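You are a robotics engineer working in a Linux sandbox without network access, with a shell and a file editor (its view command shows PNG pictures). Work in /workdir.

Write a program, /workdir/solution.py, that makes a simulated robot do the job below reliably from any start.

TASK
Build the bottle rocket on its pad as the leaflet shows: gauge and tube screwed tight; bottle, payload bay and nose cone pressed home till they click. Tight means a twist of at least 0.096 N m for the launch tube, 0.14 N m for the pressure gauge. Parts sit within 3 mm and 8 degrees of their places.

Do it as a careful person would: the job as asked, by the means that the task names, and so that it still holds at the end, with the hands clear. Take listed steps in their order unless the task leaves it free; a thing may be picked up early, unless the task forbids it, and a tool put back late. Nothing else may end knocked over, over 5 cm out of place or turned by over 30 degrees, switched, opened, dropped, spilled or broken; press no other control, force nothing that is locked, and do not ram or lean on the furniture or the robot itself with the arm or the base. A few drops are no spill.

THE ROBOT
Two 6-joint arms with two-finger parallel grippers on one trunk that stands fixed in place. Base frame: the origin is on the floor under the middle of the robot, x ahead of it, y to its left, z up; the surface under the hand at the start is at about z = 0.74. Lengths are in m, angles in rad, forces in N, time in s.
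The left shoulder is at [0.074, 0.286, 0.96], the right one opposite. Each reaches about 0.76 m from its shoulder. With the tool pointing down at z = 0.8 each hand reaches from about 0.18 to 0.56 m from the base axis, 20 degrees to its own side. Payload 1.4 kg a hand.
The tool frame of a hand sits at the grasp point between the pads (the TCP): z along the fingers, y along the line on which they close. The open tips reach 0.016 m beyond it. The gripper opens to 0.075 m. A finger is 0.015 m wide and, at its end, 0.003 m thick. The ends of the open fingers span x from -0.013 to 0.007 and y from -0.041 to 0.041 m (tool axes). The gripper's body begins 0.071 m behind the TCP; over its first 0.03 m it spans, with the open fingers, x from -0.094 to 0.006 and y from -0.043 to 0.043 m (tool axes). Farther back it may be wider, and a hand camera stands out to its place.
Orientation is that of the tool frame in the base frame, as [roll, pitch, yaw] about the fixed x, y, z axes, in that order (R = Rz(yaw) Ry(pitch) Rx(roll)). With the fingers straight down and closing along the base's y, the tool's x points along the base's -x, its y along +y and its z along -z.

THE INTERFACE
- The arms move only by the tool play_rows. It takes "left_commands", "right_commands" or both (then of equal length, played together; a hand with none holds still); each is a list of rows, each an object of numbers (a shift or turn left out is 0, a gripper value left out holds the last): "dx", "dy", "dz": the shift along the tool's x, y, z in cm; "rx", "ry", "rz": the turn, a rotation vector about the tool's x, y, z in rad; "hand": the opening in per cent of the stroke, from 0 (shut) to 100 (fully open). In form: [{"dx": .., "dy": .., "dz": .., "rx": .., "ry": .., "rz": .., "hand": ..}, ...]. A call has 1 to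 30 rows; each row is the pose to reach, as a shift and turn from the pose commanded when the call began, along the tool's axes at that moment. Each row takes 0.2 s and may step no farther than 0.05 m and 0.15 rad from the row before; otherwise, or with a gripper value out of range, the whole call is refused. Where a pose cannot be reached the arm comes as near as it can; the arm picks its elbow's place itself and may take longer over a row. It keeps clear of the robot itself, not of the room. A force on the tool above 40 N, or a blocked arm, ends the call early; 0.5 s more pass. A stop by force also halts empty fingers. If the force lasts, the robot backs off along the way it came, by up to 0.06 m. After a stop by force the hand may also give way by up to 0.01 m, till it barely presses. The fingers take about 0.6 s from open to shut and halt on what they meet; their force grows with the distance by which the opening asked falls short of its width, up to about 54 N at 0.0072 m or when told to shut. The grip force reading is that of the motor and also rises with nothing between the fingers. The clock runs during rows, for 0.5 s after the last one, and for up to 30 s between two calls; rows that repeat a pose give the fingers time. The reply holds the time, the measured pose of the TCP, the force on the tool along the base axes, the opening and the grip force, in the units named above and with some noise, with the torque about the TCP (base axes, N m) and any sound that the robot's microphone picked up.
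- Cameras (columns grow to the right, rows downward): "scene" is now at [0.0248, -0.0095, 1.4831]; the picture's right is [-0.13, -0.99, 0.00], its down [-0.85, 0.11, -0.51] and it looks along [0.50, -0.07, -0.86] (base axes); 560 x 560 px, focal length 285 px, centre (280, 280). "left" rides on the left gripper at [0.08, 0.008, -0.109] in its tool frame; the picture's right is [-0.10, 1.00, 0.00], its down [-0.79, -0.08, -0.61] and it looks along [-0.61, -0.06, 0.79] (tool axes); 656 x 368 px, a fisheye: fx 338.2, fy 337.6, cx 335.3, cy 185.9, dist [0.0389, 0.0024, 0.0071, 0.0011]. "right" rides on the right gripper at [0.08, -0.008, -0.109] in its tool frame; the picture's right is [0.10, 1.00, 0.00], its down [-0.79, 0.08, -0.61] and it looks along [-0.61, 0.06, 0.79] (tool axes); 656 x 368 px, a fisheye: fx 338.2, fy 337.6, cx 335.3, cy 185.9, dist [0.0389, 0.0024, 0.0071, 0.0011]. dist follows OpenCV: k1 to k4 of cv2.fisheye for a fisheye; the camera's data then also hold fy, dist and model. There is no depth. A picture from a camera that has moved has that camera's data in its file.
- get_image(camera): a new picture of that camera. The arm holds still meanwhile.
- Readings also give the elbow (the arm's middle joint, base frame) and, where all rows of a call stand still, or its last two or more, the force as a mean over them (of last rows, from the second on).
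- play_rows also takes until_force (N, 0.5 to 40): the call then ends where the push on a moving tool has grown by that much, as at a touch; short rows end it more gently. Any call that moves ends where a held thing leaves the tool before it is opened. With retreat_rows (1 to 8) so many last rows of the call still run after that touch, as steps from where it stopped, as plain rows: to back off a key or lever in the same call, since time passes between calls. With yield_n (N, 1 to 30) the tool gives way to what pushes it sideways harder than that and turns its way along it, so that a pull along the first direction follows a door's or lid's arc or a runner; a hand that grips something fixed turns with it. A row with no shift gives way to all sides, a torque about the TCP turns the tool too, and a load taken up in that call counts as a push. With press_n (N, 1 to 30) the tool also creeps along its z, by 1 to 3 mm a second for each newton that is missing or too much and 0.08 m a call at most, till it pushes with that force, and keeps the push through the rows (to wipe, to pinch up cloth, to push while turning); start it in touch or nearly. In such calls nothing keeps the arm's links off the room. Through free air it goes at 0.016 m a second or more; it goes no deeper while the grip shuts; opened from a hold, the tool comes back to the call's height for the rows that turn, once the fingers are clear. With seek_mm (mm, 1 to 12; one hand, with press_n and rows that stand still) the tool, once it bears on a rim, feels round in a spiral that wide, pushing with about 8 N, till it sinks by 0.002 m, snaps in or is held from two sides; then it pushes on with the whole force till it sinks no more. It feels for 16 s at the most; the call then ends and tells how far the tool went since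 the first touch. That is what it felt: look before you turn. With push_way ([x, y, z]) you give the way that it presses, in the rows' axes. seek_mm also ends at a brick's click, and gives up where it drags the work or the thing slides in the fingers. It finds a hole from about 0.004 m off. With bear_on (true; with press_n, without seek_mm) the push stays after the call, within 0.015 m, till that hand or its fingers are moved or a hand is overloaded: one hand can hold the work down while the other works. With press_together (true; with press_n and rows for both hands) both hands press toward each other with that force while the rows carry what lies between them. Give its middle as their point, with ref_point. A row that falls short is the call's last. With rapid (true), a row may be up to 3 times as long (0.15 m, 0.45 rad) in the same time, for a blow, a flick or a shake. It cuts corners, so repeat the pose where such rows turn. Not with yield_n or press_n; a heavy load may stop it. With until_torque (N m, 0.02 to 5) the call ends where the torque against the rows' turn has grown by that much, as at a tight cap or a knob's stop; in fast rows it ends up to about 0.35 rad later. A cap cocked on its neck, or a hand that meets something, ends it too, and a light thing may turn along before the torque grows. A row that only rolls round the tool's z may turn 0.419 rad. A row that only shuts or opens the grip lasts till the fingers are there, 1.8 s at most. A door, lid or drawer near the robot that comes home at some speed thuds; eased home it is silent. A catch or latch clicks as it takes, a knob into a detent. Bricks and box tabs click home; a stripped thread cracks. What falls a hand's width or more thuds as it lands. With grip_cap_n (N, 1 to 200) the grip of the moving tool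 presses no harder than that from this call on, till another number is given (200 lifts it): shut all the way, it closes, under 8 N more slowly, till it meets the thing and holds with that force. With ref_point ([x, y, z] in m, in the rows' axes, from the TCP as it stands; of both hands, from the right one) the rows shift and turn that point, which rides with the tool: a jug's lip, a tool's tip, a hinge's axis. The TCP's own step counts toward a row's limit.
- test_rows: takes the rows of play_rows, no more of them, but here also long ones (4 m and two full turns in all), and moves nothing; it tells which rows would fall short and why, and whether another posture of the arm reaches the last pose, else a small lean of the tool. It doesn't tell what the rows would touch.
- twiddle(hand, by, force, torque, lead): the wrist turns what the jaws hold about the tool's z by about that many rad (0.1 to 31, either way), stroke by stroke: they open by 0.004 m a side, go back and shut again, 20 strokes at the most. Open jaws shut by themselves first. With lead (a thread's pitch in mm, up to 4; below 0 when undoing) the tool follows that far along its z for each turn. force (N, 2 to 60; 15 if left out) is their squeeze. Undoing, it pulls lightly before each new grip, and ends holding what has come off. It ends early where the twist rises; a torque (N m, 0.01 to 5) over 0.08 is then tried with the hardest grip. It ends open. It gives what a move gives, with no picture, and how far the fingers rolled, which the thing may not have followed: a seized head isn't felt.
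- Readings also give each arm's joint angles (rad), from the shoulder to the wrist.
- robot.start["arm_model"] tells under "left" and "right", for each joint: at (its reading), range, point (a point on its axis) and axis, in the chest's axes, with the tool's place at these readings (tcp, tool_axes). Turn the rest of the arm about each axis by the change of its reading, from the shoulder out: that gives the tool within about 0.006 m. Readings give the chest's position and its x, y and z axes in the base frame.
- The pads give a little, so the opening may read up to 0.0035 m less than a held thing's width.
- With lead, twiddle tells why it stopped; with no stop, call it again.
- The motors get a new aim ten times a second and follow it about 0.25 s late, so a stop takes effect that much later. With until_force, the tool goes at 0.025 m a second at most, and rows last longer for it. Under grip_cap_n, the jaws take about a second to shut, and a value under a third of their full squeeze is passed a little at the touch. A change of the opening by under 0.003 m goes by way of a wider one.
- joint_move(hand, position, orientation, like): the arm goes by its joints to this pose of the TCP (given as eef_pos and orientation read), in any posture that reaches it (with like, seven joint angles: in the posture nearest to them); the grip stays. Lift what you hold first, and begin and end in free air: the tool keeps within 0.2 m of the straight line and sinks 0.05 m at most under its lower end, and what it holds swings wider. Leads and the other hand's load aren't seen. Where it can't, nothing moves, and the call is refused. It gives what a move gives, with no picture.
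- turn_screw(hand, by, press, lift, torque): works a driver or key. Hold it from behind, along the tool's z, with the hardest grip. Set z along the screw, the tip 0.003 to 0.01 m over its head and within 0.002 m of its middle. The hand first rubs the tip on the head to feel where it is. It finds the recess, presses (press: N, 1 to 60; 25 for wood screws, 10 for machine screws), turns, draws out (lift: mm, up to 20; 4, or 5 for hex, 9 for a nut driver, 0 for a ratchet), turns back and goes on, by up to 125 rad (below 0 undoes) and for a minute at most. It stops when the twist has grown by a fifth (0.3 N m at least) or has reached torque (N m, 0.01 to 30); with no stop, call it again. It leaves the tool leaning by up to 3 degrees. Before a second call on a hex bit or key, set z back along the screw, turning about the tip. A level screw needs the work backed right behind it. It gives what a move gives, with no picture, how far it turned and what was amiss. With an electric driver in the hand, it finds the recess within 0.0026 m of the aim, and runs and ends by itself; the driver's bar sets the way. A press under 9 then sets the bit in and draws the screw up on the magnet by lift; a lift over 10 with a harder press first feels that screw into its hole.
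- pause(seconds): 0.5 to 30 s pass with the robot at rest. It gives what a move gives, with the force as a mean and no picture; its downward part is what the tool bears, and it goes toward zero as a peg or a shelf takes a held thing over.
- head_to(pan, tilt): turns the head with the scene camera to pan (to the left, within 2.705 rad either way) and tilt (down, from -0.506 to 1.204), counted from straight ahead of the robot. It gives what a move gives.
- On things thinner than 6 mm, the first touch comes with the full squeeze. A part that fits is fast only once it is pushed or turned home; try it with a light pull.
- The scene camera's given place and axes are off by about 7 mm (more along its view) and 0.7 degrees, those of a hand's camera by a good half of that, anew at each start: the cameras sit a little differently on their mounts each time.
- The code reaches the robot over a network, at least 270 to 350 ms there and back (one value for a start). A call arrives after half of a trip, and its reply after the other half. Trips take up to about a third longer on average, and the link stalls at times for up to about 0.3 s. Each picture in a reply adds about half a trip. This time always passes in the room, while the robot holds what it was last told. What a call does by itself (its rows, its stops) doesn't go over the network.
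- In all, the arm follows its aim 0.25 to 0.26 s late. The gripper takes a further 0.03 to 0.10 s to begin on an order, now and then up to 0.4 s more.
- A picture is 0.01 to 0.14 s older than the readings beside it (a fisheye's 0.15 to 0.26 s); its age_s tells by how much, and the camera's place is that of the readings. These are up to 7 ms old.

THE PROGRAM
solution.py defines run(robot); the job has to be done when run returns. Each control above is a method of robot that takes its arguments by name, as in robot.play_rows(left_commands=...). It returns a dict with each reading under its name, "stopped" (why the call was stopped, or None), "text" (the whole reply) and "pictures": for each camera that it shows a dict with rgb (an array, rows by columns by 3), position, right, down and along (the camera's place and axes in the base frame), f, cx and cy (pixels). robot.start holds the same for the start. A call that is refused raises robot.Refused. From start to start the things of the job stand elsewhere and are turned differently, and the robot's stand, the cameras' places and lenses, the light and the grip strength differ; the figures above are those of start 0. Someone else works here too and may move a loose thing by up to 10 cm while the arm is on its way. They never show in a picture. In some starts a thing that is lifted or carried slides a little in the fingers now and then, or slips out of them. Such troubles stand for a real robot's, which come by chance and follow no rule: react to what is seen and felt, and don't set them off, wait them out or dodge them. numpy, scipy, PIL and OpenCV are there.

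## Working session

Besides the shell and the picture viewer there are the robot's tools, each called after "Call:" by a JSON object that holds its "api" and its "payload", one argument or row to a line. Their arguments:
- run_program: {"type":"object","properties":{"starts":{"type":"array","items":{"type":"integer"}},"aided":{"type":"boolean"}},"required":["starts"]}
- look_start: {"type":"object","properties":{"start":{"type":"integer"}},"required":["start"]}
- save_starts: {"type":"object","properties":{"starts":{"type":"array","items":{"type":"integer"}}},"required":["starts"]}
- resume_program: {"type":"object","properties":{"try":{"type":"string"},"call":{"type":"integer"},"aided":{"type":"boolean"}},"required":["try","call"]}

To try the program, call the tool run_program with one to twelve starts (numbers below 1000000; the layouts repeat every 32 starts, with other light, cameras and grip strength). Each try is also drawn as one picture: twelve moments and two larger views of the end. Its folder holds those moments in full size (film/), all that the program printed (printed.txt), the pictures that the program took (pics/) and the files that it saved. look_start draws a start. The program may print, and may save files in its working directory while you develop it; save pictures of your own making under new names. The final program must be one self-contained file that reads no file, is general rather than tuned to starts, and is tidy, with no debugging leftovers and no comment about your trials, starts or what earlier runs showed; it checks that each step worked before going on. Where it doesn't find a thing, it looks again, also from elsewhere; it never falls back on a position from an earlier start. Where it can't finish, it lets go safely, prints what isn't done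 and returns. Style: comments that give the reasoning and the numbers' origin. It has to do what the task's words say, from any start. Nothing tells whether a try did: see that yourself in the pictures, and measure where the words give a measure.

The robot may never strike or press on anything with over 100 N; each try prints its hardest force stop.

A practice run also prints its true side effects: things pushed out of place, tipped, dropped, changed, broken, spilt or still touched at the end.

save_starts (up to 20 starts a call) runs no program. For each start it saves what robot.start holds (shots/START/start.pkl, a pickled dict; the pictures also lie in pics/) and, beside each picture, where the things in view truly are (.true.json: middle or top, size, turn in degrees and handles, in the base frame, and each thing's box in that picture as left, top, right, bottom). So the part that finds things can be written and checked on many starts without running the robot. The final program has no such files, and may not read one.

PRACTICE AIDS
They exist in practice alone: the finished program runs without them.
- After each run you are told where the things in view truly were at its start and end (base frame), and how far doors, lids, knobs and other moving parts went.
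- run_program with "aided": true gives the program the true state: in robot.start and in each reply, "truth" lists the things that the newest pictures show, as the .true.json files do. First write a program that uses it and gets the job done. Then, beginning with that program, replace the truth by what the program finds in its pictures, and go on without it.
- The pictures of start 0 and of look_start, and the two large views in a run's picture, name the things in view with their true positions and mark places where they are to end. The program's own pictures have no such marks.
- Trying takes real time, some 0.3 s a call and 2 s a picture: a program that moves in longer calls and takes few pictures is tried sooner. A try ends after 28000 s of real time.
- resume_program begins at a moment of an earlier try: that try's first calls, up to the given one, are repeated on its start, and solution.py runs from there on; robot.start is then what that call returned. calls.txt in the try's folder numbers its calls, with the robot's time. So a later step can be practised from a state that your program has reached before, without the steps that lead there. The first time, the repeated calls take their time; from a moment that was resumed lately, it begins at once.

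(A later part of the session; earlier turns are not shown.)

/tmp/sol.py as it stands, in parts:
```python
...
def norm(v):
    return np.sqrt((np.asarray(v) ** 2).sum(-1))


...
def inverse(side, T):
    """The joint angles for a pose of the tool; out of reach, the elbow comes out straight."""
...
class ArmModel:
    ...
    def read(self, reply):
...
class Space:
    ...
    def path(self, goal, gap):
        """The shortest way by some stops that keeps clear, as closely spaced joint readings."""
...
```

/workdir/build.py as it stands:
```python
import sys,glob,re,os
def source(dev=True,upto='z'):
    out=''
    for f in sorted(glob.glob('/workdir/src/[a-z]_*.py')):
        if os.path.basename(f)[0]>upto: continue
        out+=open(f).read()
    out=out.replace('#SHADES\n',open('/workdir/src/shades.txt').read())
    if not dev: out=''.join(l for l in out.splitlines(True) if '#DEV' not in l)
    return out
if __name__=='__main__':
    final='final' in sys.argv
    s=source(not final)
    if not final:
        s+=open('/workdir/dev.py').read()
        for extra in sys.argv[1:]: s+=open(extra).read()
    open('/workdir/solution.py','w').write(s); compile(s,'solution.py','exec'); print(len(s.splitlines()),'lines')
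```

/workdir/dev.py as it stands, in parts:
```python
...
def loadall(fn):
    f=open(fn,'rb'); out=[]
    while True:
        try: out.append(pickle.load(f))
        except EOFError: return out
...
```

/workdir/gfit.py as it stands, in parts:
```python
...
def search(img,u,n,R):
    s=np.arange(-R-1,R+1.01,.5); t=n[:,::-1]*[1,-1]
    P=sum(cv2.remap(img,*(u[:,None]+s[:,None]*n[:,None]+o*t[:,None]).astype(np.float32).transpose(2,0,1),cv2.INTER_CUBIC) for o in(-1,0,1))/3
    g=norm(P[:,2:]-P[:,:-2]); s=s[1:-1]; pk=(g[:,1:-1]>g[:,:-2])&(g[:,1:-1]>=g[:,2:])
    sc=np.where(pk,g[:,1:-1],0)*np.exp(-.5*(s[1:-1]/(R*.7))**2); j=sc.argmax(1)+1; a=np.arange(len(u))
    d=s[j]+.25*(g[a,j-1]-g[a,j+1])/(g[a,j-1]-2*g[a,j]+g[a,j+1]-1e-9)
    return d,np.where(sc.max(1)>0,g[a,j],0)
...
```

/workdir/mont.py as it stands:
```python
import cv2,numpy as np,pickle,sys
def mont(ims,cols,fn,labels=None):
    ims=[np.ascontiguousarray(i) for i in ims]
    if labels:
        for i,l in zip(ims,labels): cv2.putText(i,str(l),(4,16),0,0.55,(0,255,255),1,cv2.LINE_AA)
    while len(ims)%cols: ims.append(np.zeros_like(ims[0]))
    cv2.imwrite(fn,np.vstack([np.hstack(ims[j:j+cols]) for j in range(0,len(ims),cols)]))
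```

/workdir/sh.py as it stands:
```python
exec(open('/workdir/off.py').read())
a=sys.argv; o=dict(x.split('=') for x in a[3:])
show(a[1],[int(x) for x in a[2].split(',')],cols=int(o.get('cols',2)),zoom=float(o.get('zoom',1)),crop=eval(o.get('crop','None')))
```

View /workdir/v/a.png

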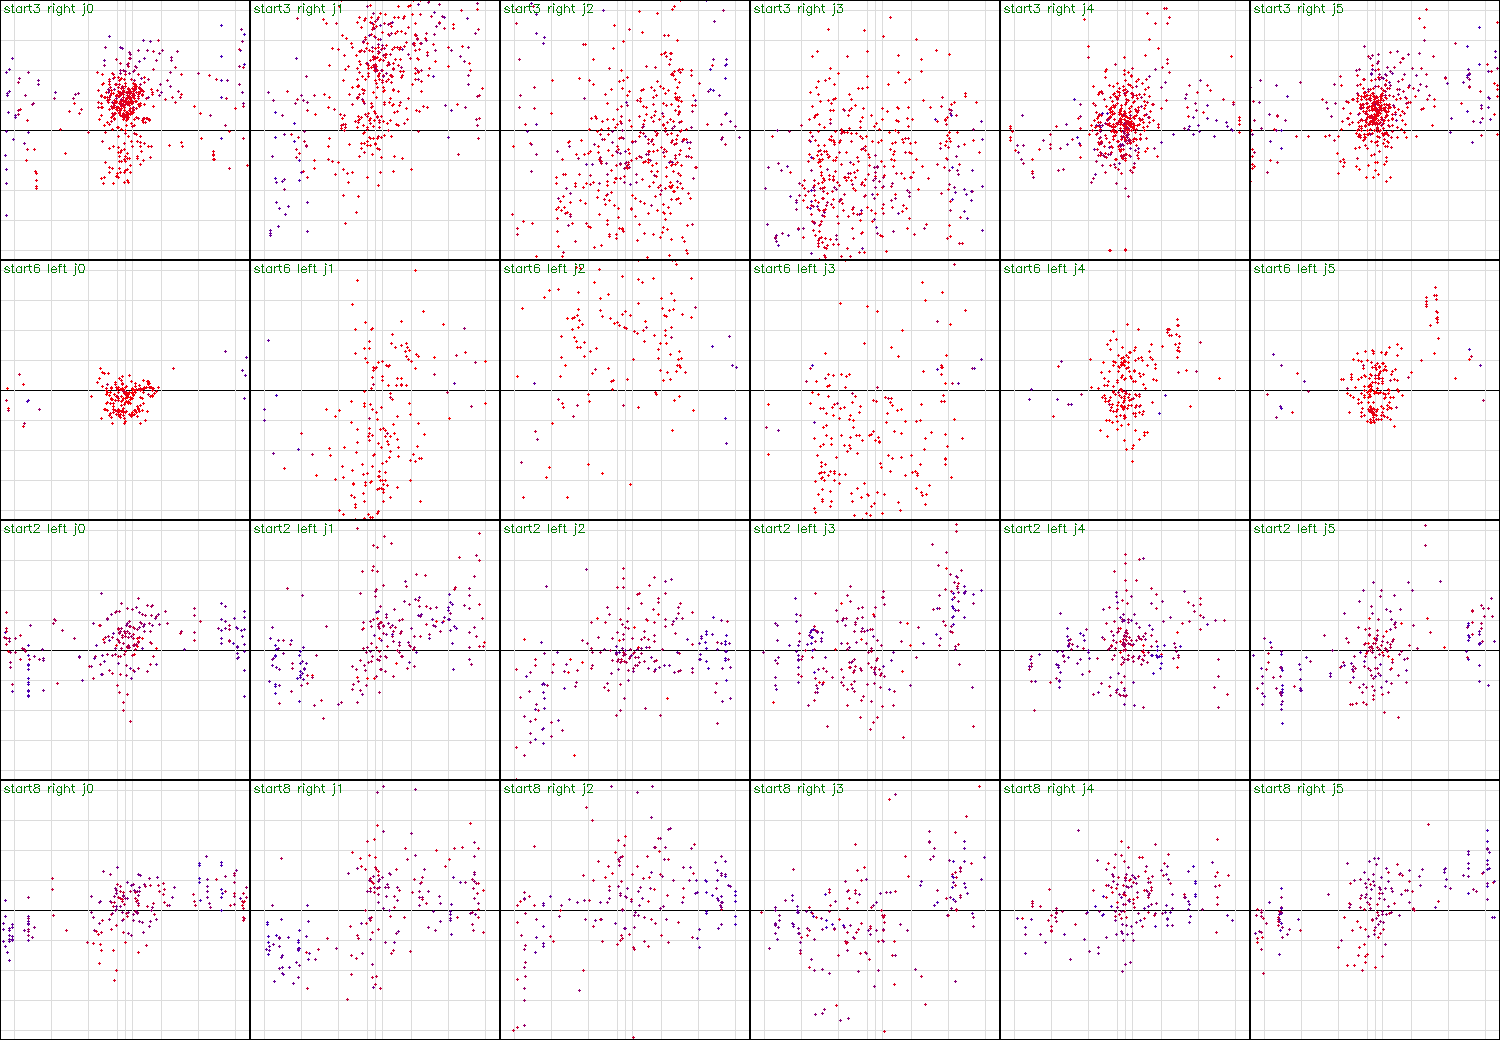

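```bash
cd /workdir && export OMP_NUM_THREADS=1 OPENBLAS_NUM_THREADS=1; cat > an5.py <<'EOF'
exec(open('/workdir/off.py').read())
np.set_printoptions(precision=1,floatmode='fixed',sign=' ',formatter={'float':lambda x:f'{x:6.1f}'})
r,a,lo,hi=sys.argv[1],sys.argv[2],int(sys.argv[3]),int(sys.argv[4])
M=[m for m in loadall(f'runs/{r}/moves.pkl') if m['arm']==a]; side=1 if a=='left' else -1
for p,m in zip(M,M[1:]):
    if lo<=m['n']<=hi:
        c=inverse(side,m['cmd']); c0=inverse(side,p['cmd'])
        print(m['n'],'%2d'%m['rows'],'dc',np.clip((c-c0)*1e3,-999,999),'dq',np.clip((m['q']-p['q'])*1e3,-999,999),'lag',(c-m['q'])*1e3,'xyz',(m['cmd']-m['read'])[:3,3]*1e3,'S' if m['stopped'] else '')
EOF
python3 an5.py 029_start6 left 305 415; sed -n 1,3p runs/029_start6/calls.txt
```

```text
307 17 dc [-999.0  999.0 -581.7 -768.5   50.3   42.4] dq [-999.0  999.0 -604.3 -754.2   47.2   42.3] lag [  -3.2   -2.3   13.6  -10.7    3.3    6.1] xyz [  -1.9   -1.6   -2.3] 
309  1 dc [   0.7   -2.3   -0.1    2.4    2.5    5.4] dq [  -0.4    0.3   -2.5   -0.7    0.4    3.9] lag [  -2.0   -4.9   16.0   -7.6    5.4    7.6] xyz [  -2.8   -0.9   -1.9] 
310  1 dc [  -1.9   -0.6   18.6  -15.5    3.5    4.8] dq [  -0.2    1.4   21.1  -15.0    7.2    9.4] lag [  -3.7   -6.8   13.5   -8.0    1.6    3.0] xyz [  -1.8   -1.8    0.1] 
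311  2 dc [  -1.5  106.0 -105.5   -0.5   -0.7   -1.4] dq [  -2.9  103.9 -108.6   -3.5   -3.7   -3.5] lag [  -2.3   -4.7   16.6   -5.0    4.5    5.1] xyz [  -3.5   -0.9   -2.3] 
312  4 dc [  -1.0   50.7  -53.8    6.7    0.5   -0.7] dq [  -1.7   40.5  -41.4    5.0    0.5    1.2] lag [  -1.6    5.5    4.2   -3.3    4.5    3.2] xyz [  -2.1   -1.0   -4.1] 
313  1 dc [   0.6    9.5  -11.9    2.5    0.2   -1.2] dq [   0.3    8.3  -18.2   12.8   -0.5   -0.6] lag [  -1.3    6.6   10.4  -13.6    5.2    2.6] xyz [  -1.8   -1.0   -5.9] 
315  1 dc [  -2.9   -1.5   -0.6    1.5   -1.3   -2.3] dq [  -0.7    0.5   -1.4    0.9   -0.4   -0.6] lag [  -3.5    4.7   11.2  -12.9    4.3    0.9] xyz [  -2.2   -2.1   -5.1] 
316  1 dc [  -1.6    0.8    3.5   -6.8   -0.4   -2.3] dq [  -0.8   -1.4    3.3   -1.9   -0.4   -0.7] lag [  -4.4    6.9   11.4  -17.9    4.3   -0.8] xyz [  -1.8   -2.9   -6.1] 
317  6 dc [   0.0    0.0    0.0    0.0    0.0    0.0] dq [  -1.6    5.1   -6.5  -13.6    1.2   -2.5] lag [  -2.8    1.8   17.9   -4.2    3.1    1.7] xyz [  -5.3   -0.5   -6.5] 
318  4 dc [   0.0  -54.4  -42.7   85.4    1.4    0.2] dq [   0.9  -38.3  -36.8   80.1   -0.2    0.0] lag [  -3.7  -14.2   12.0    1.0    4.7    1.9] xyz [  -2.1   -2.3    4.1] 
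320  9 dc [-558.6 -286.0   70.2  226.9  -64.2 -122.7] dq [-563.2 -287.1   63.6  236.0  -63.5 -123.5] lag [   1.0  -13.1   18.7   -8.1    4.0    2.7] xyz [  -1.2    1.4    1.4] 
322  1 dc [   3.6    0.7   24.1  -25.0    1.3    0.7] dq [   2.9    3.8   16.1  -16.2    2.8    0.6] lag [   1.6  -16.3   26.6  -16.9    2.5    2.8] xyz [  -0.5    1.5    1.1] 
323  1 dc [   1.4  -12.0   46.1  -39.8    2.4    2.5] dq [   0.6   -5.7   47.5  -41.5   -2.7   -1.2] lag [   2.4  -22.6   25.2  -15.2    7.6    6.5] xyz [  -0.5    1.2    4.8] 
327  1 dc [   0.5  -10.9   15.9  -12.5    3.2    3.1] dq [   2.0   -9.6   13.9  -12.5    4.3    3.9] lag [   0.8  -23.8   27.2  -15.2    6.5    5.7] xyz [  -1.4    1.1    4.7] 
328  1 dc [  -1.2   -1.2    6.2   -5.0   -0.6   -0.6] dq [  -1.2   -0.3    3.5   -6.1    0.2    2.5] lag [   0.8  -24.8   29.9  -14.0    5.7    2.6] xyz [  -1.9    1.7    4.2] 
331  1 dc [  -1.0   -4.2   11.4   -8.0   -0.4   -1.5] dq [  -0.3   -8.9   19.7  -10.8   -0.2   -0.3] lag [   0.1  -20.1   21.6  -11.2    5.4    1.3] xyz [  -1.6    0.6    4.3] 
332  1 dc [  -0.8    4.6   -4.2   -0.1   -0.6   -1.5] dq [   0.4    2.3   -6.6    2.3    0.0    0.4] lag [  -1.0  -17.9   24.1  -13.6    4.8   -0.6] xyz [  -2.2    0.4    2.5] 
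333  1 dc [  -1.0    1.2   -0.5    0.4   -0.7   -1.8] dq [  -0.3   -1.3    1.8   -2.6   -0.4   -1.9] lag [  -1.8  -15.4   21.8  -10.6    4.5   -0.5] xyz [  -2.6    0.4    1.7] 
334  1 dc [  -0.7    1.1   -0.7    1.5   -0.4   -0.9] dq [  -2.1    1.7   -2.5    1.9   -0.5   -1.0] lag [  -0.4  -16.0   23.7  -11.0    4.6   -0.4] xyz [  -2.3    1.1    1.4] 
335  1 dc [   1.0    0.1   -0.7    2.2    0.3    0.3] dq [  -0.3    0.5   -0.0    2.6   -0.9    1.3] lag [   1.0  -16.4   22.9  -11.4    5.7   -1.4] xyz [  -1.7    1.2    1.9] 
336  1 dc [   1.1    1.4   -2.5    1.4    0.6   -0.3] dq [   2.2   -1.0    2.6   -3.7    1.4   -0.6] lag [  -0.1  -14.0   17.8   -6.3    4.9   -1.1] xyz [  -2.0    1.0    1.9] 
337  2 dc [  -0.4    6.1   29.3  -35.3   -0.2   -0.3] dq [  -3.3    2.3   14.9  -27.1   -2.0   -1.4] lag [   2.8  -10.2   32.2  -14.5    6.7   -0.0] xyz [  -2.4    3.5   -4.2] 
338  3 dc [   0.8  -11.6  -75.2   86.8    0.3    0.7] dq [   4.7   -4.3  -52.0   73.2    1.9    1.4] lag [  -1.1  -17.6    9.0   -0.9    5.2   -0.7] xyz [  -1.8   -0.3    6.3] 
339  1 dc [  -0.4    3.5   29.7  -33.1   -0.3   -0.2] dq [   0.5    1.0   12.5  -21.7    2.1    1.7] lag [  -2.1  -15.1   26.1  -12.4    2.8   -2.6] xyz [  -3.0    0.9    0.2] 
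342  1 dc [   0.5   -7.0   19.2  -17.1    0.9    0.3] dq [   2.1   -3.1   23.7  -15.9    3.4   -0.2] lag [  -3.6  -19.0   21.6  -13.6    0.2   -2.1] xyz [  -2.3   -0.6    3.9] 
343  1 dc [  -3.0    2.7    0.0   -4.9   -2.9   -1.8] dq [  -2.3    0.3   -1.1   -1.0   -3.4   -1.9] lag [  -4.2  -16.7   22.8  -17.5    0.7   -2.0] xyz [  -2.3   -1.2    2.6] 
346  1 dc [  -1.8    1.2    2.4   -4.9   -1.0   -1.3] dq [  -2.0    1.1   -2.2   -3.8   -0.4    0.2] lag [  -4.0  -16.6   27.4  -18.5    0.2   -3.5] xyz [  -2.8   -0.4    1.1] 
347  1 dc [  -0.1   -2.2    7.7   -4.9   -0.6   -0.4] dq [  -0.5   -1.6    6.9   -9.3   -0.6   -0.2] lag [  -3.6  -17.2   28.2  -14.1    0.1   -3.8] xyz [  -3.4    0.6    0.8] 
348  1 dc [   0.2   -2.8    6.0   -1.2   -0.4   -0.3] dq [   0.6   -1.4   18.2   -7.8    0.6   -0.8] lag [  -4.1  -18.6   16.1   -7.5   -0.8   -3.2] xyz [  -2.4   -0.7    5.0] 
349  1 dc [  -0.4    4.7   -5.7   -0.3   -0.7   -0.1] dq [  -0.1    0.5   -0.1   -0.4   -0.1   -0.1] lag [  -4.3  -14.4   10.4   -7.4   -1.5   -3.3] xyz [  -1.7   -1.5    4.7] 
350  1 dc [  -0.2    4.0   -6.6    1.1   -0.6   -0.1] dq [  -0.8    1.6  -16.5    5.0   -1.3   -0.2] lag [  -3.7  -11.9   20.3  -11.3   -0.8   -3.1] xyz [  -2.7   -0.0    0.4] 
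351  1 dc [   0.4   -3.6    5.4    0.8   -0.1    0.2] dq [   0.9   -1.5    2.2   -2.9    2.8    1.7] lag [  -4.2  -14.0   23.5   -7.6   -3.6   -4.6] xyz [  -3.5    1.2    0.2] 
352  2 dc [  -0.3    2.9   33.8  -33.2   -1.4   -0.8] dq [  -1.0    1.0   31.9  -28.8   -3.8   -7.0] lag [  -3.6  -12.2   25.4  -12.0   -1.2    1.7] xyz [  -3.2    1.2   -1.1] 
353  3 dc [   0.8  -12.6  -73.8   86.3    0.3    0.8] dq [   1.7   -3.2  -65.2   76.3    1.6    1.0] lag [  -4.5  -21.6   16.8   -2.0   -2.6    1.4] xyz [  -3.0    0.5    5.9] 
354  1 dc [  -0.4    4.0   28.5  -32.5   -0.4   -0.2] dq [  -0.9    1.1   24.3  -25.4   -0.5   -0.8] lag [  -4.0  -18.7   21.0   -9.0   -2.5    2.0] xyz [  -2.5    0.4    3.5] 
357  1 dc [  -1.7   14.2  -23.4   16.8   -1.0   -0.0] dq [  -0.1    3.8  -18.7   13.0   -0.2    0.0] lag [  -5.6   -8.3   16.3   -5.2   -3.2    1.9] xyz [  -3.4    0.2   -0.7] 
358  1 dc [  -1.0    5.8   -7.2    4.0   -0.9    1.9] dq [  -2.0    9.3  -16.8    9.7   -2.3    0.8] lag [  -4.6  -11.7   25.8  -11.0   -1.8    3.1] xyz [  -3.6    1.0   -1.6] 
361  1 dc [  -1.3   12.4  -21.8   23.3    0.7    1.7] dq [  -2.6   12.5  -20.3   22.1   -2.5    3.1] lag [  -3.4  -11.8   24.3   -9.9    1.3    1.7] xyz [  -3.4    0.9   -1.0] 
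362  2 dc [  -0.2    6.5   36.2  -42.6   -0.3   -0.3] dq [   0.1    4.2   30.8  -35.1    2.1    0.1] lag [  -3.7   -9.6   29.7  -17.4   -1.0    1.3] xyz [  -3.2    1.0   -3.4] 
363  3 dc [   1.0   -9.4  -78.8   88.2    0.2    0.8] dq [   1.3   -3.5  -77.1   82.5    0.8    1.0] lag [  -4.0  -15.6   27.9  -11.6   -1.6    1.1] xyz [  -3.4    1.1   -0.1] 
364  1 dc [   0.1    3.2   29.8  -33.0   -0.4   -0.1] dq [  -1.6    1.4   26.1  -26.3   -2.7   -1.5] lag [  -2.2  -13.8   31.6  -18.3    0.7    2.4] xyz [  -2.6    1.1   -1.8] 
367  1 dc [  -1.0  -10.8   21.5   -7.7   -2.2   -0.5] dq [   1.0   -0.4   25.6  -12.3    2.6    2.0] lag [  -4.3  -24.1   27.5  -13.6   -4.1   -0.1] xyz [  -2.5    0.4    4.7] 
368  1 dc [   0.5    0.1    5.2   -9.7   -0.6    0.2] dq [  -0.2    2.2   -0.4   -1.8   -1.1   -2.0] lag [  -3.5  -26.2   33.0  -21.5   -3.7    2.1] xyz [  -1.8    0.3    4.6] 
371  1 dc [   0.4    4.1   -4.1   -0.1   -0.9    0.8] dq [   0.9   -0.1   -3.3   -0.6    0.1    1.0] lag [  -4.0  -22.0   32.2  -21.0   -4.6    1.9] xyz [  -2.0    0.4    2.6] 
372  3 dc [  -0.4    6.4   36.4  -42.8   -0.2   -0.4] dq [  -2.1    0.9   31.6  -44.0   -5.1    0.5] lag [  -2.3  -16.4   37.0  -19.8    0.3    1.1] xyz [  -3.3    2.0   -2.0] 
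373  3 dc [   1.0  -10.1  -77.7   87.8    0.3    0.8] dq [   1.9   -1.8  -71.7   80.4    1.6   -0.4] lag [  -3.2  -24.7   31.0  -12.4   -1.0    2.4] xyz [  -3.1    1.4    3.7] 
374  1 dc [  -0.1    3.1   30.1  -33.1   -0.3   -0.1] dq [   2.3   -0.4   24.2  -26.8   -0.1    0.4] lag [  -5.6  -21.2   36.9  -18.7   -1.1    1.9] xyz [  -4.3    0.7    0.4] 
377  1 dc [   4.9   12.7  -23.9   13.8    0.6    3.4] dq [   0.3    0.4    0.7   -2.0    0.0    3.8] lag [  -1.0   -8.9   12.3   -2.8   -0.6    1.5] xyz [  -1.4    1.1    0.8] 
378  1 dc [   1.7    3.0   -2.4    2.9    1.2    0.5] dq [   0.1    0.7   -2.0    1.4   -0.9   -1.6] lag [   0.5   -6.6   11.9   -1.3    1.5    3.7] xyz [  -1.2    1.8   -0.4] 
381  1 dc [   1.7   10.7  -15.8   16.1    1.0    1.1] dq [   0.8   15.6  -29.5   22.9    1.2    0.3] lag [   1.5  -11.4   25.7   -8.0    1.4    4.5] xyz [  -1.7    3.2   -1.8] 
382  1 dc [   1.0   -2.4    7.4   -1.9    0.7    0.9] dq [   1.4    0.6    6.9   -2.3   -0.9    1.0] lag [   1.0  -14.4   26.2   -7.6    3.0    4.4] xyz [  -2.1    2.9   -0.4] 
383  1 dc [  -0.3    0.1    1.6   -0.6    0.8   -0.2] dq [  -0.3    0.7    2.7    0.6    0.2   -0.4] lag [   1.0  -15.0   25.0   -8.8    3.6    4.6] xyz [  -1.8    2.4    0.4] 
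384  1 dc [  -0.1    1.9   -1.3   -1.3    0.8    0.1] dq [   1.4   -0.3    1.9   -1.7    2.2    0.4] lag [  -0.5  -12.7   21.9   -8.4    2.2    4.4] xyz [  -1.9    1.6    0.2] 
385  1 dc [  -0.9    2.0   -3.4    0.9   -0.3   -0.3] dq [   0.0   -0.0   -0.4    0.4    0.0    0.0] lag [  -1.4  -10.7   18.8   -7.9    1.9    4.1] xyz [  -2.0    1.0    0.1] 
386  1 dc [  -0.9    2.0   -3.4    0.9   -0.2   -0.3] dq [  -1.1    0.9   -4.7   -0.1   -0.4    0.1] lag [  -1.2   -9.6   20.1   -6.9    2.1    3.7] xyz [  -2.3    1.5   -1.0] 
387  2 dc [  -0.4    3.3   33.6  -35.8   -0.1   -0.2] dq [  -0.4    1.3   25.6  -28.9   -0.4   -0.3] lag [  -1.1   -7.7   28.2  -13.8    2.4    3.8] xyz [  -2.8    1.9   -4.1] 
388  3 dc [   0.7   -7.0  -82.8   89.8    0.3    0.7] dq [   0.9    1.1  -80.5   83.4    0.8    0.6] lag [  -1.4  -15.7   25.8   -7.3    1.9    3.8] xyz [  -2.8    2.0    0.3] 
389  1 dc [  -0.6    1.6   32.9  -34.3   -0.3   -0.3] dq [   0.1   -1.7   28.6  -28.9   -0.1    0.2] lag [  -2.1  -12.4   30.1  -12.7    1.8    3.4] xyz [  -3.2    1.7   -2.4] 
392  1 dc [  -6.8   -3.6   13.9  -11.5   -3.6   -5.2] dq [  -4.2   -0.6    9.9   -3.3   -1.5   -4.0] lag [  -4.7  -15.4   34.1  -20.9   -0.3    2.2] xyz [  -3.3    0.2   -1.5] 
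393  1 dc [  -2.6   -0.6    5.5   -6.6   -1.5   -1.6] dq [  -1.8    1.1    0.6   -3.7   -0.1    0.3] lag [  -5.6  -17.2   39.0  -23.8   -1.7    0.3] xyz [  -3.9    0.3   -2.0] 
396  1 dc [  -3.2   -4.7   11.8   -9.1   -1.5   -1.8] dq [  -7.8   -0.5   19.8  -18.6   -8.3   -4.2] lag [  -1.0  -21.3   31.1  -14.2    5.0    2.7] xyz [  -2.8    1.3    2.1] 
397  1 dc [   2.7   -1.5    7.0   -7.0    2.7    1.6] dq [   1.6   -1.4    6.2   -4.0    2.4    0.5] lag [   0.0  -21.5   31.9  -17.2    5.4    3.7] xyz [  -2.0    1.3    2.1] 
398  1 dc [   1.6   -0.1    2.7   -4.4    1.6    1.0] dq [   1.5   -0.8    1.8   -1.0    0.7    1.3] lag [   0.1  -20.8   32.8  -20.6    6.3    3.4] xyz [  -1.8    0.8    1.7] 
399  1 dc [   0.4    0.5    1.7   -4.0    1.0   -0.0] dq [  -2.4    0.3    3.7   -9.0   -1.1   -2.7] lag [   2.8  -20.6   30.8  -15.6    8.3    6.1] xyz [  -1.3    2.2    1.9] 
400  1 dc [   2.4   -2.2    3.9   -1.4    1.9    1.9] dq [   4.8   -0.2    1.3   -1.5    4.9    1.6] lag [   0.3  -22.6   33.3  -15.5    5.4    6.3] xyz [  -2.3    2.0    2.2] 
401  1 dc [  -1.0   -2.3    3.9   -1.3   -0.8    0.0] dq [  -0.1    1.9    1.7    0.3    1.3   -0.3] lag [  -0.6  -26.8   35.5  -17.1    3.3    6.6] xyz [  -2.3    1.8    3.8] 
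402  2 dc [  -0.3    5.1   30.7  -35.8   -0.2   -0.3] dq [  -1.0   -7.3   38.0  -44.8   -0.8   -0.2] lag [   0.0  -14.5   28.3   -8.1    3.9    6.5] xyz [  -2.9    3.0   -1.0] 
403  3 dc [   1.0   -8.6  -80.3   88.9    0.3    0.8] dq [   2.3   -0.4  -75.8   90.4    0.4    1.3] lag [  -1.3  -22.7   23.8   -9.5    3.8    6.0] xyz [  -2.2    0.9    4.8] 
404  1 dc [  -0.0    2.9   30.2  -32.9   -0.3   -0.1] dq [  -0.9    0.5   15.2  -27.7   -0.5   -0.2] lag [  -0.5  -20.3   38.8  -14.7    4.0    6.0] xyz [  -3.5    3.1   -1.0] 
407  1 dc [   9.1   29.9  -52.7   38.4    8.0    5.8] dq [   8.2   15.3  -25.8   20.5    1.9    5.0] lag [   0.4   -5.6   11.9    3.1   10.1    6.9] xyz [  -2.9    1.7   -1.2] 
408  1 dc [  -1.0    6.2   -9.1    8.8    1.1   -0.2] dq [  -1.1   11.3  -23.2   16.9    0.3    3.2] lag [   0.5  -10.7   26.0   -5.0   10.9    3.5] xyz [  -3.8    2.3   -2.4] 
411  1 dc [   1.5   17.6  -31.2   31.4    6.4   -1.0] dq [   1.4   18.3  -30.6   33.5   10.0   -2.4] lag [   0.6  -11.5   25.4   -7.1    7.2    4.9] xyz [  -2.8    2.2   -1.6] 
412  1 dc [   0.7    4.7   -5.1    1.3   -0.3    0.7] dq [   1.3    1.8    1.9   -3.7    0.6    1.1] lag [  -0.1   -8.5   18.4   -2.1    6.3    4.4] xyz [  -2.8    1.9   -1.3] 
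413  2 dc [  -0.4    2.7   38.7  -41.4   -0.2   -0.3] dq [  -0.9    9.3   16.0  -21.1   -2.1   -0.9] lag [   0.4  -15.1   41.2  -22.4    8.2    5.0] xyz [  -3.0    2.1   -3.7] 
414  3 dc [   0.7   -2.1  -91.5   93.6    0.3    0.7] dq [   0.9   -3.7  -78.9   82.6    1.3    2.6] lag [   0.2  -13.5   28.6  -11.4    7.1    3.1] xyz [  -2.6    1.6   -1.3] 
415  1 dc [  -0.5   -0.2   35.6  -35.4   -0.3   -0.3] dq [   0.2    1.5   37.4  -32.8   -0.3   -1.8] lag [  -0.5  -15.1   26.8  -13.9    7.2    4.7] xyz [  -2.2    0.7    0.3] 
1 1.4 s head_to
2 5.0 s play_rows
3 7.6 s play_rows
```

```bash
cd /workdir && export OMP_NUM_THREADS=1 OPENBLAS_NUM_THREADS=1; cat > an6.py <<'EOF'
exec(open('/workdir/off.py').read())
import re,collections
R=collections.defaultdict(list)
for d in sorted(glob.glob('runs/02[89]_*')+glob.glob('runs/03*')):
    f=d+'/log.txt' if os.path.exists(d+'/log.txt') else d+'/printed.txt'
    if not os.path.exists(d+'/looks.pkl') or not os.path.exists(f): continue
    lines={int(m[1]):m[2] for m in re.finditer(r'^\[(\d+)\] look (.*)$',open(f).read(),re.M)}
    for l in loadall(d+'/looks.pkl'):
        M=l['world']['members']
        if not l['focus'] or l['n'] not in lines: continue
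        e=M[l['focus'][0]]
        if e['parent'] in (0,2):
            m=re.search(e['kind']+r' (\S+) e\[([^\]]*)\]',lines[l['n']])
            if not m: continue
            err=norm(np.array(m[2].split(),float)); own=M[l['camera']]['parent']==e['parent']
            R[e['kind'],'own' if own else 'helper','held' if err<14 else 'gone'].append(float(m[1]))
for k in sorted(R):
    v=np.array(R[k]); print(*k,len(v),'nan',np.isnan(v).sum(),np.nanpercentile(v,[0,5,25,50,100]) if np.isfinite(v).any() else '')
EOF
python3 an6.py; awk -F'[][]' '$2>=867' runs/029_start3/log.txt | cut -c1-130 | head -40;  python3 sh.py 029_start3 636,714,653,674 crop=200,30,480,300 zoom=2 cols=2
```

```text
bottle helper gone 31 nan 0 [-0.43 -0.28 -0.11  0.09  0.19]
bottle helper held 221 nan 0 [0.23 0.47 0.52 0.56 0.8 ]
bottle own gone 34 nan 0 [-0.43 -0.05  0.68  0.74  0.98]
bottle own held 232 nan 0 [0.37 0.53 0.7  0.73 0.89]
can helper held 4 nan 0 [0.83 0.83 0.85 0.86 0.91]
can own held 10 nan 0 [0.93 0.93 0.94 0.95 0.98]
collar helper held 6 nan 0 [0.83 0.83 0.85 0.88 0.89]
collar own held 10 nan 0 [0.92 0.92 0.94 0.95 0.98]
fin helper held 30 nan 0 [0.63 0.67 0.84 0.91 0.99]
fin own held 46 nan 0 [0.4  0.51 0.72 0.91 0.99]
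gauge helper held 26 nan 0 [0.22 0.33 0.51 0.56 0.76]
gauge own held 44 nan 0 [0.58 0.58 0.66 0.7  0.86]
seal helper gone 12 nan 7 [-0.46 -0.42 -0.26  0.    0.22]
seal helper held 48 nan 1 [0.16 0.18 0.33 0.63 0.85]
seal own gone 44 nan 2 [-0.69 -0.59 -0.44 -0.25  0.3 ]
seal own held 63 nan 0 [0.06 0.27 0.45 0.65 0.86]
tube helper gone 26 nan 3 [0.1  0.29 0.46 0.57 0.69]
tube helper held 20 nan 0 [0.04 0.14 0.23 0.32 0.61]
tube own gone 25 nan 12 [0.41 0.42 0.44 0.5  0.63]
tube own held 37 nan 0 [0.28 0.3  0.63 0.7  0.87]
[867] look r | fin 0.87 e[0.7 1.  0.9] t1/1
[867] confirm fin [-0.5  0.5  1.5] lean 0.5
[867] askew -1.7
[867] mark
[867] === bottle
[867] leg 2.6 left tilt 40 goal
[870] look l | bottle 0.94 e[-1.8  2.   0.6] t0/0
[875] look l | bottle 0.94 e[-1.8  2.   0.6] t0/0
[877] gap 50.2
[879] look l | bottle 0.87 e[-2.7  2.7  1. ] t1/1
[879] leg 2.5 left tilt 41 goal
[881] look l | bottle 0.86 e[-2.3  2.4  1.6] t0/0 | tube nan e[-0.   1.6 -0.3] t0/0
[883] helper worth 2.5 far 0.25
[885] look l | bottle 0.86 e[-1.3  1.8  1.7] t0/0 | tube nan e[-0.   1.6 -0.3] t0/0
[886] look r | bottle 0.80 e[-0.4  1.1  1.2] t0/0 | tube 0.76 e[-0.   1.6 -0.4] t0/0
[889] look l | bottle 0.86 e[-1.4  1.6  1.2] t0/0 | tube nan e[-0.   0.6 -0.4] t0/0
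[890] look r | bottle 0.79 e[-0.9  1.3  1.1] t0/0 | tube 0.84 e[-0.   0.6 -0.4] t0/0
[896] aligned bottle in 7 aside [0. 0. 0.] miss [ 2.  -1.1] turn [-0.1 -0.1  0. ] h 79.5
[897]   to 64.0 h 79.2 off [ 2.3 -1.1 -0.1 -0.6 -1.   0.2] F [ 6.1 -4.4  4.9] 
[900] look l | bottle 0.84 e[1.9 0.5 1.5] t2/5 | tube nan e[-0.   1.6 -0.4] t0/0
[901] look r | bottle 0.73 e[1.4 0.9 1.4] t3/5 | tube 0.82 e[-0.   1.6 -0.4] t0/0
[904] look l | bottle 0.87 e[1.8 0.1 1.1] t1/5 | tube nan e[-0.   1.6 -0.4] t0/0
[905] look r | bottle 0.74 e[1.1 0.7 1.1] t2/5 | tube 0.83 e[-0.   0.6 -0.4] t0/0
[911] aligned bottle in 7 aside [0. 0. 0.] miss [-1.2  1.2] turn [0.5 0.6 0. ] h 80.1
[912]   to 64.0 h 79.1 off [ 1.7 -0.7 -0.1 -0.9 -1.1 -0.1] F [ 1.2 -1.4  3.5] 
[915] look l | bottle 0.81 e[ 4.4 -1.3  1.2] t1/9 | tube nan e[-0.   1.6 -0.4] t0/0
[916] look r | bottle 0.60 e[ 3.8 -0.9  1.2] t2/9 | tube 0.78 e[-0.   1.6 -0.4] t0/0
[919] look l | bottle 0.84 e[ 3.5 -0.4 -0.1] t2/8 | tube nan e[-0.   1.6 -0.4] t0/0
[920] look r | bottle 0.62 e[ 2.9  0.  -0.1] t3/8 | tube 0.81 e[-0.   1.6 -0.3] t0/0
[925] aligned bottle in 6 aside [ 1.2 -0.8  0. ] miss [-0.3 -0. ] turn [-0.1 -0.2 -0.1] h 73.3
[926]   to 64.0 h 73.1 off [ 5.4 -1.7 -0.1 -1.  -1.5  0.2] F [ 5.4 -4.3  3.1] 
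[929] look l | bottle 0.82 e[ 6.3 -1.6  1.4] t0/10 | tube nan e[-0.   1.6 -0.3] t0/0
[930] look r | bottle 0.48 e[ 5.7 -1.1  1.6] t1/10 | tube 0.81 e[-0.   1.6 -0.4] t0/0
[933] look l | bottle 0.86 e[ 6.  -1.5  1.2] t0/10 | tube nan e[-0.   1.6 -0.4] t0/0
[934] look r | bottle 0.44 e[ 5.7 -1.2  1.2] t1/10 | tube 0.81 e[-0.   1.6 -0.3] t0/0
[938] aligned bottle in 5 aside [-1.2  0.8  0. ] miss [-0.3  0.2] turn [ 0.1  0.1 -0.1] h 73.4
[939]   to 64.0 h 72.9 off [ 4.7 -2.  -0.1 -1.1 -1.6  0.3] F [ 4.1 -3.6  2.4] 
[942] look l | bottle 0.77 e[ 8.1 -4.8  0.8] t1/12 | tube nan e[-0.   1.6 -0.3] t0/0
[943] look r | bottle 0.27 e[ 8.3 -4.9  0.7] t1/12 | tube 0.81 e[-0.   1.6 -0.3] t0/0
[946] look l | bottle 0.77 e[ 8.5 -4.1  0.9] t1/12 | tube nan e[-0.   1.6 -0.3] t0/0
```

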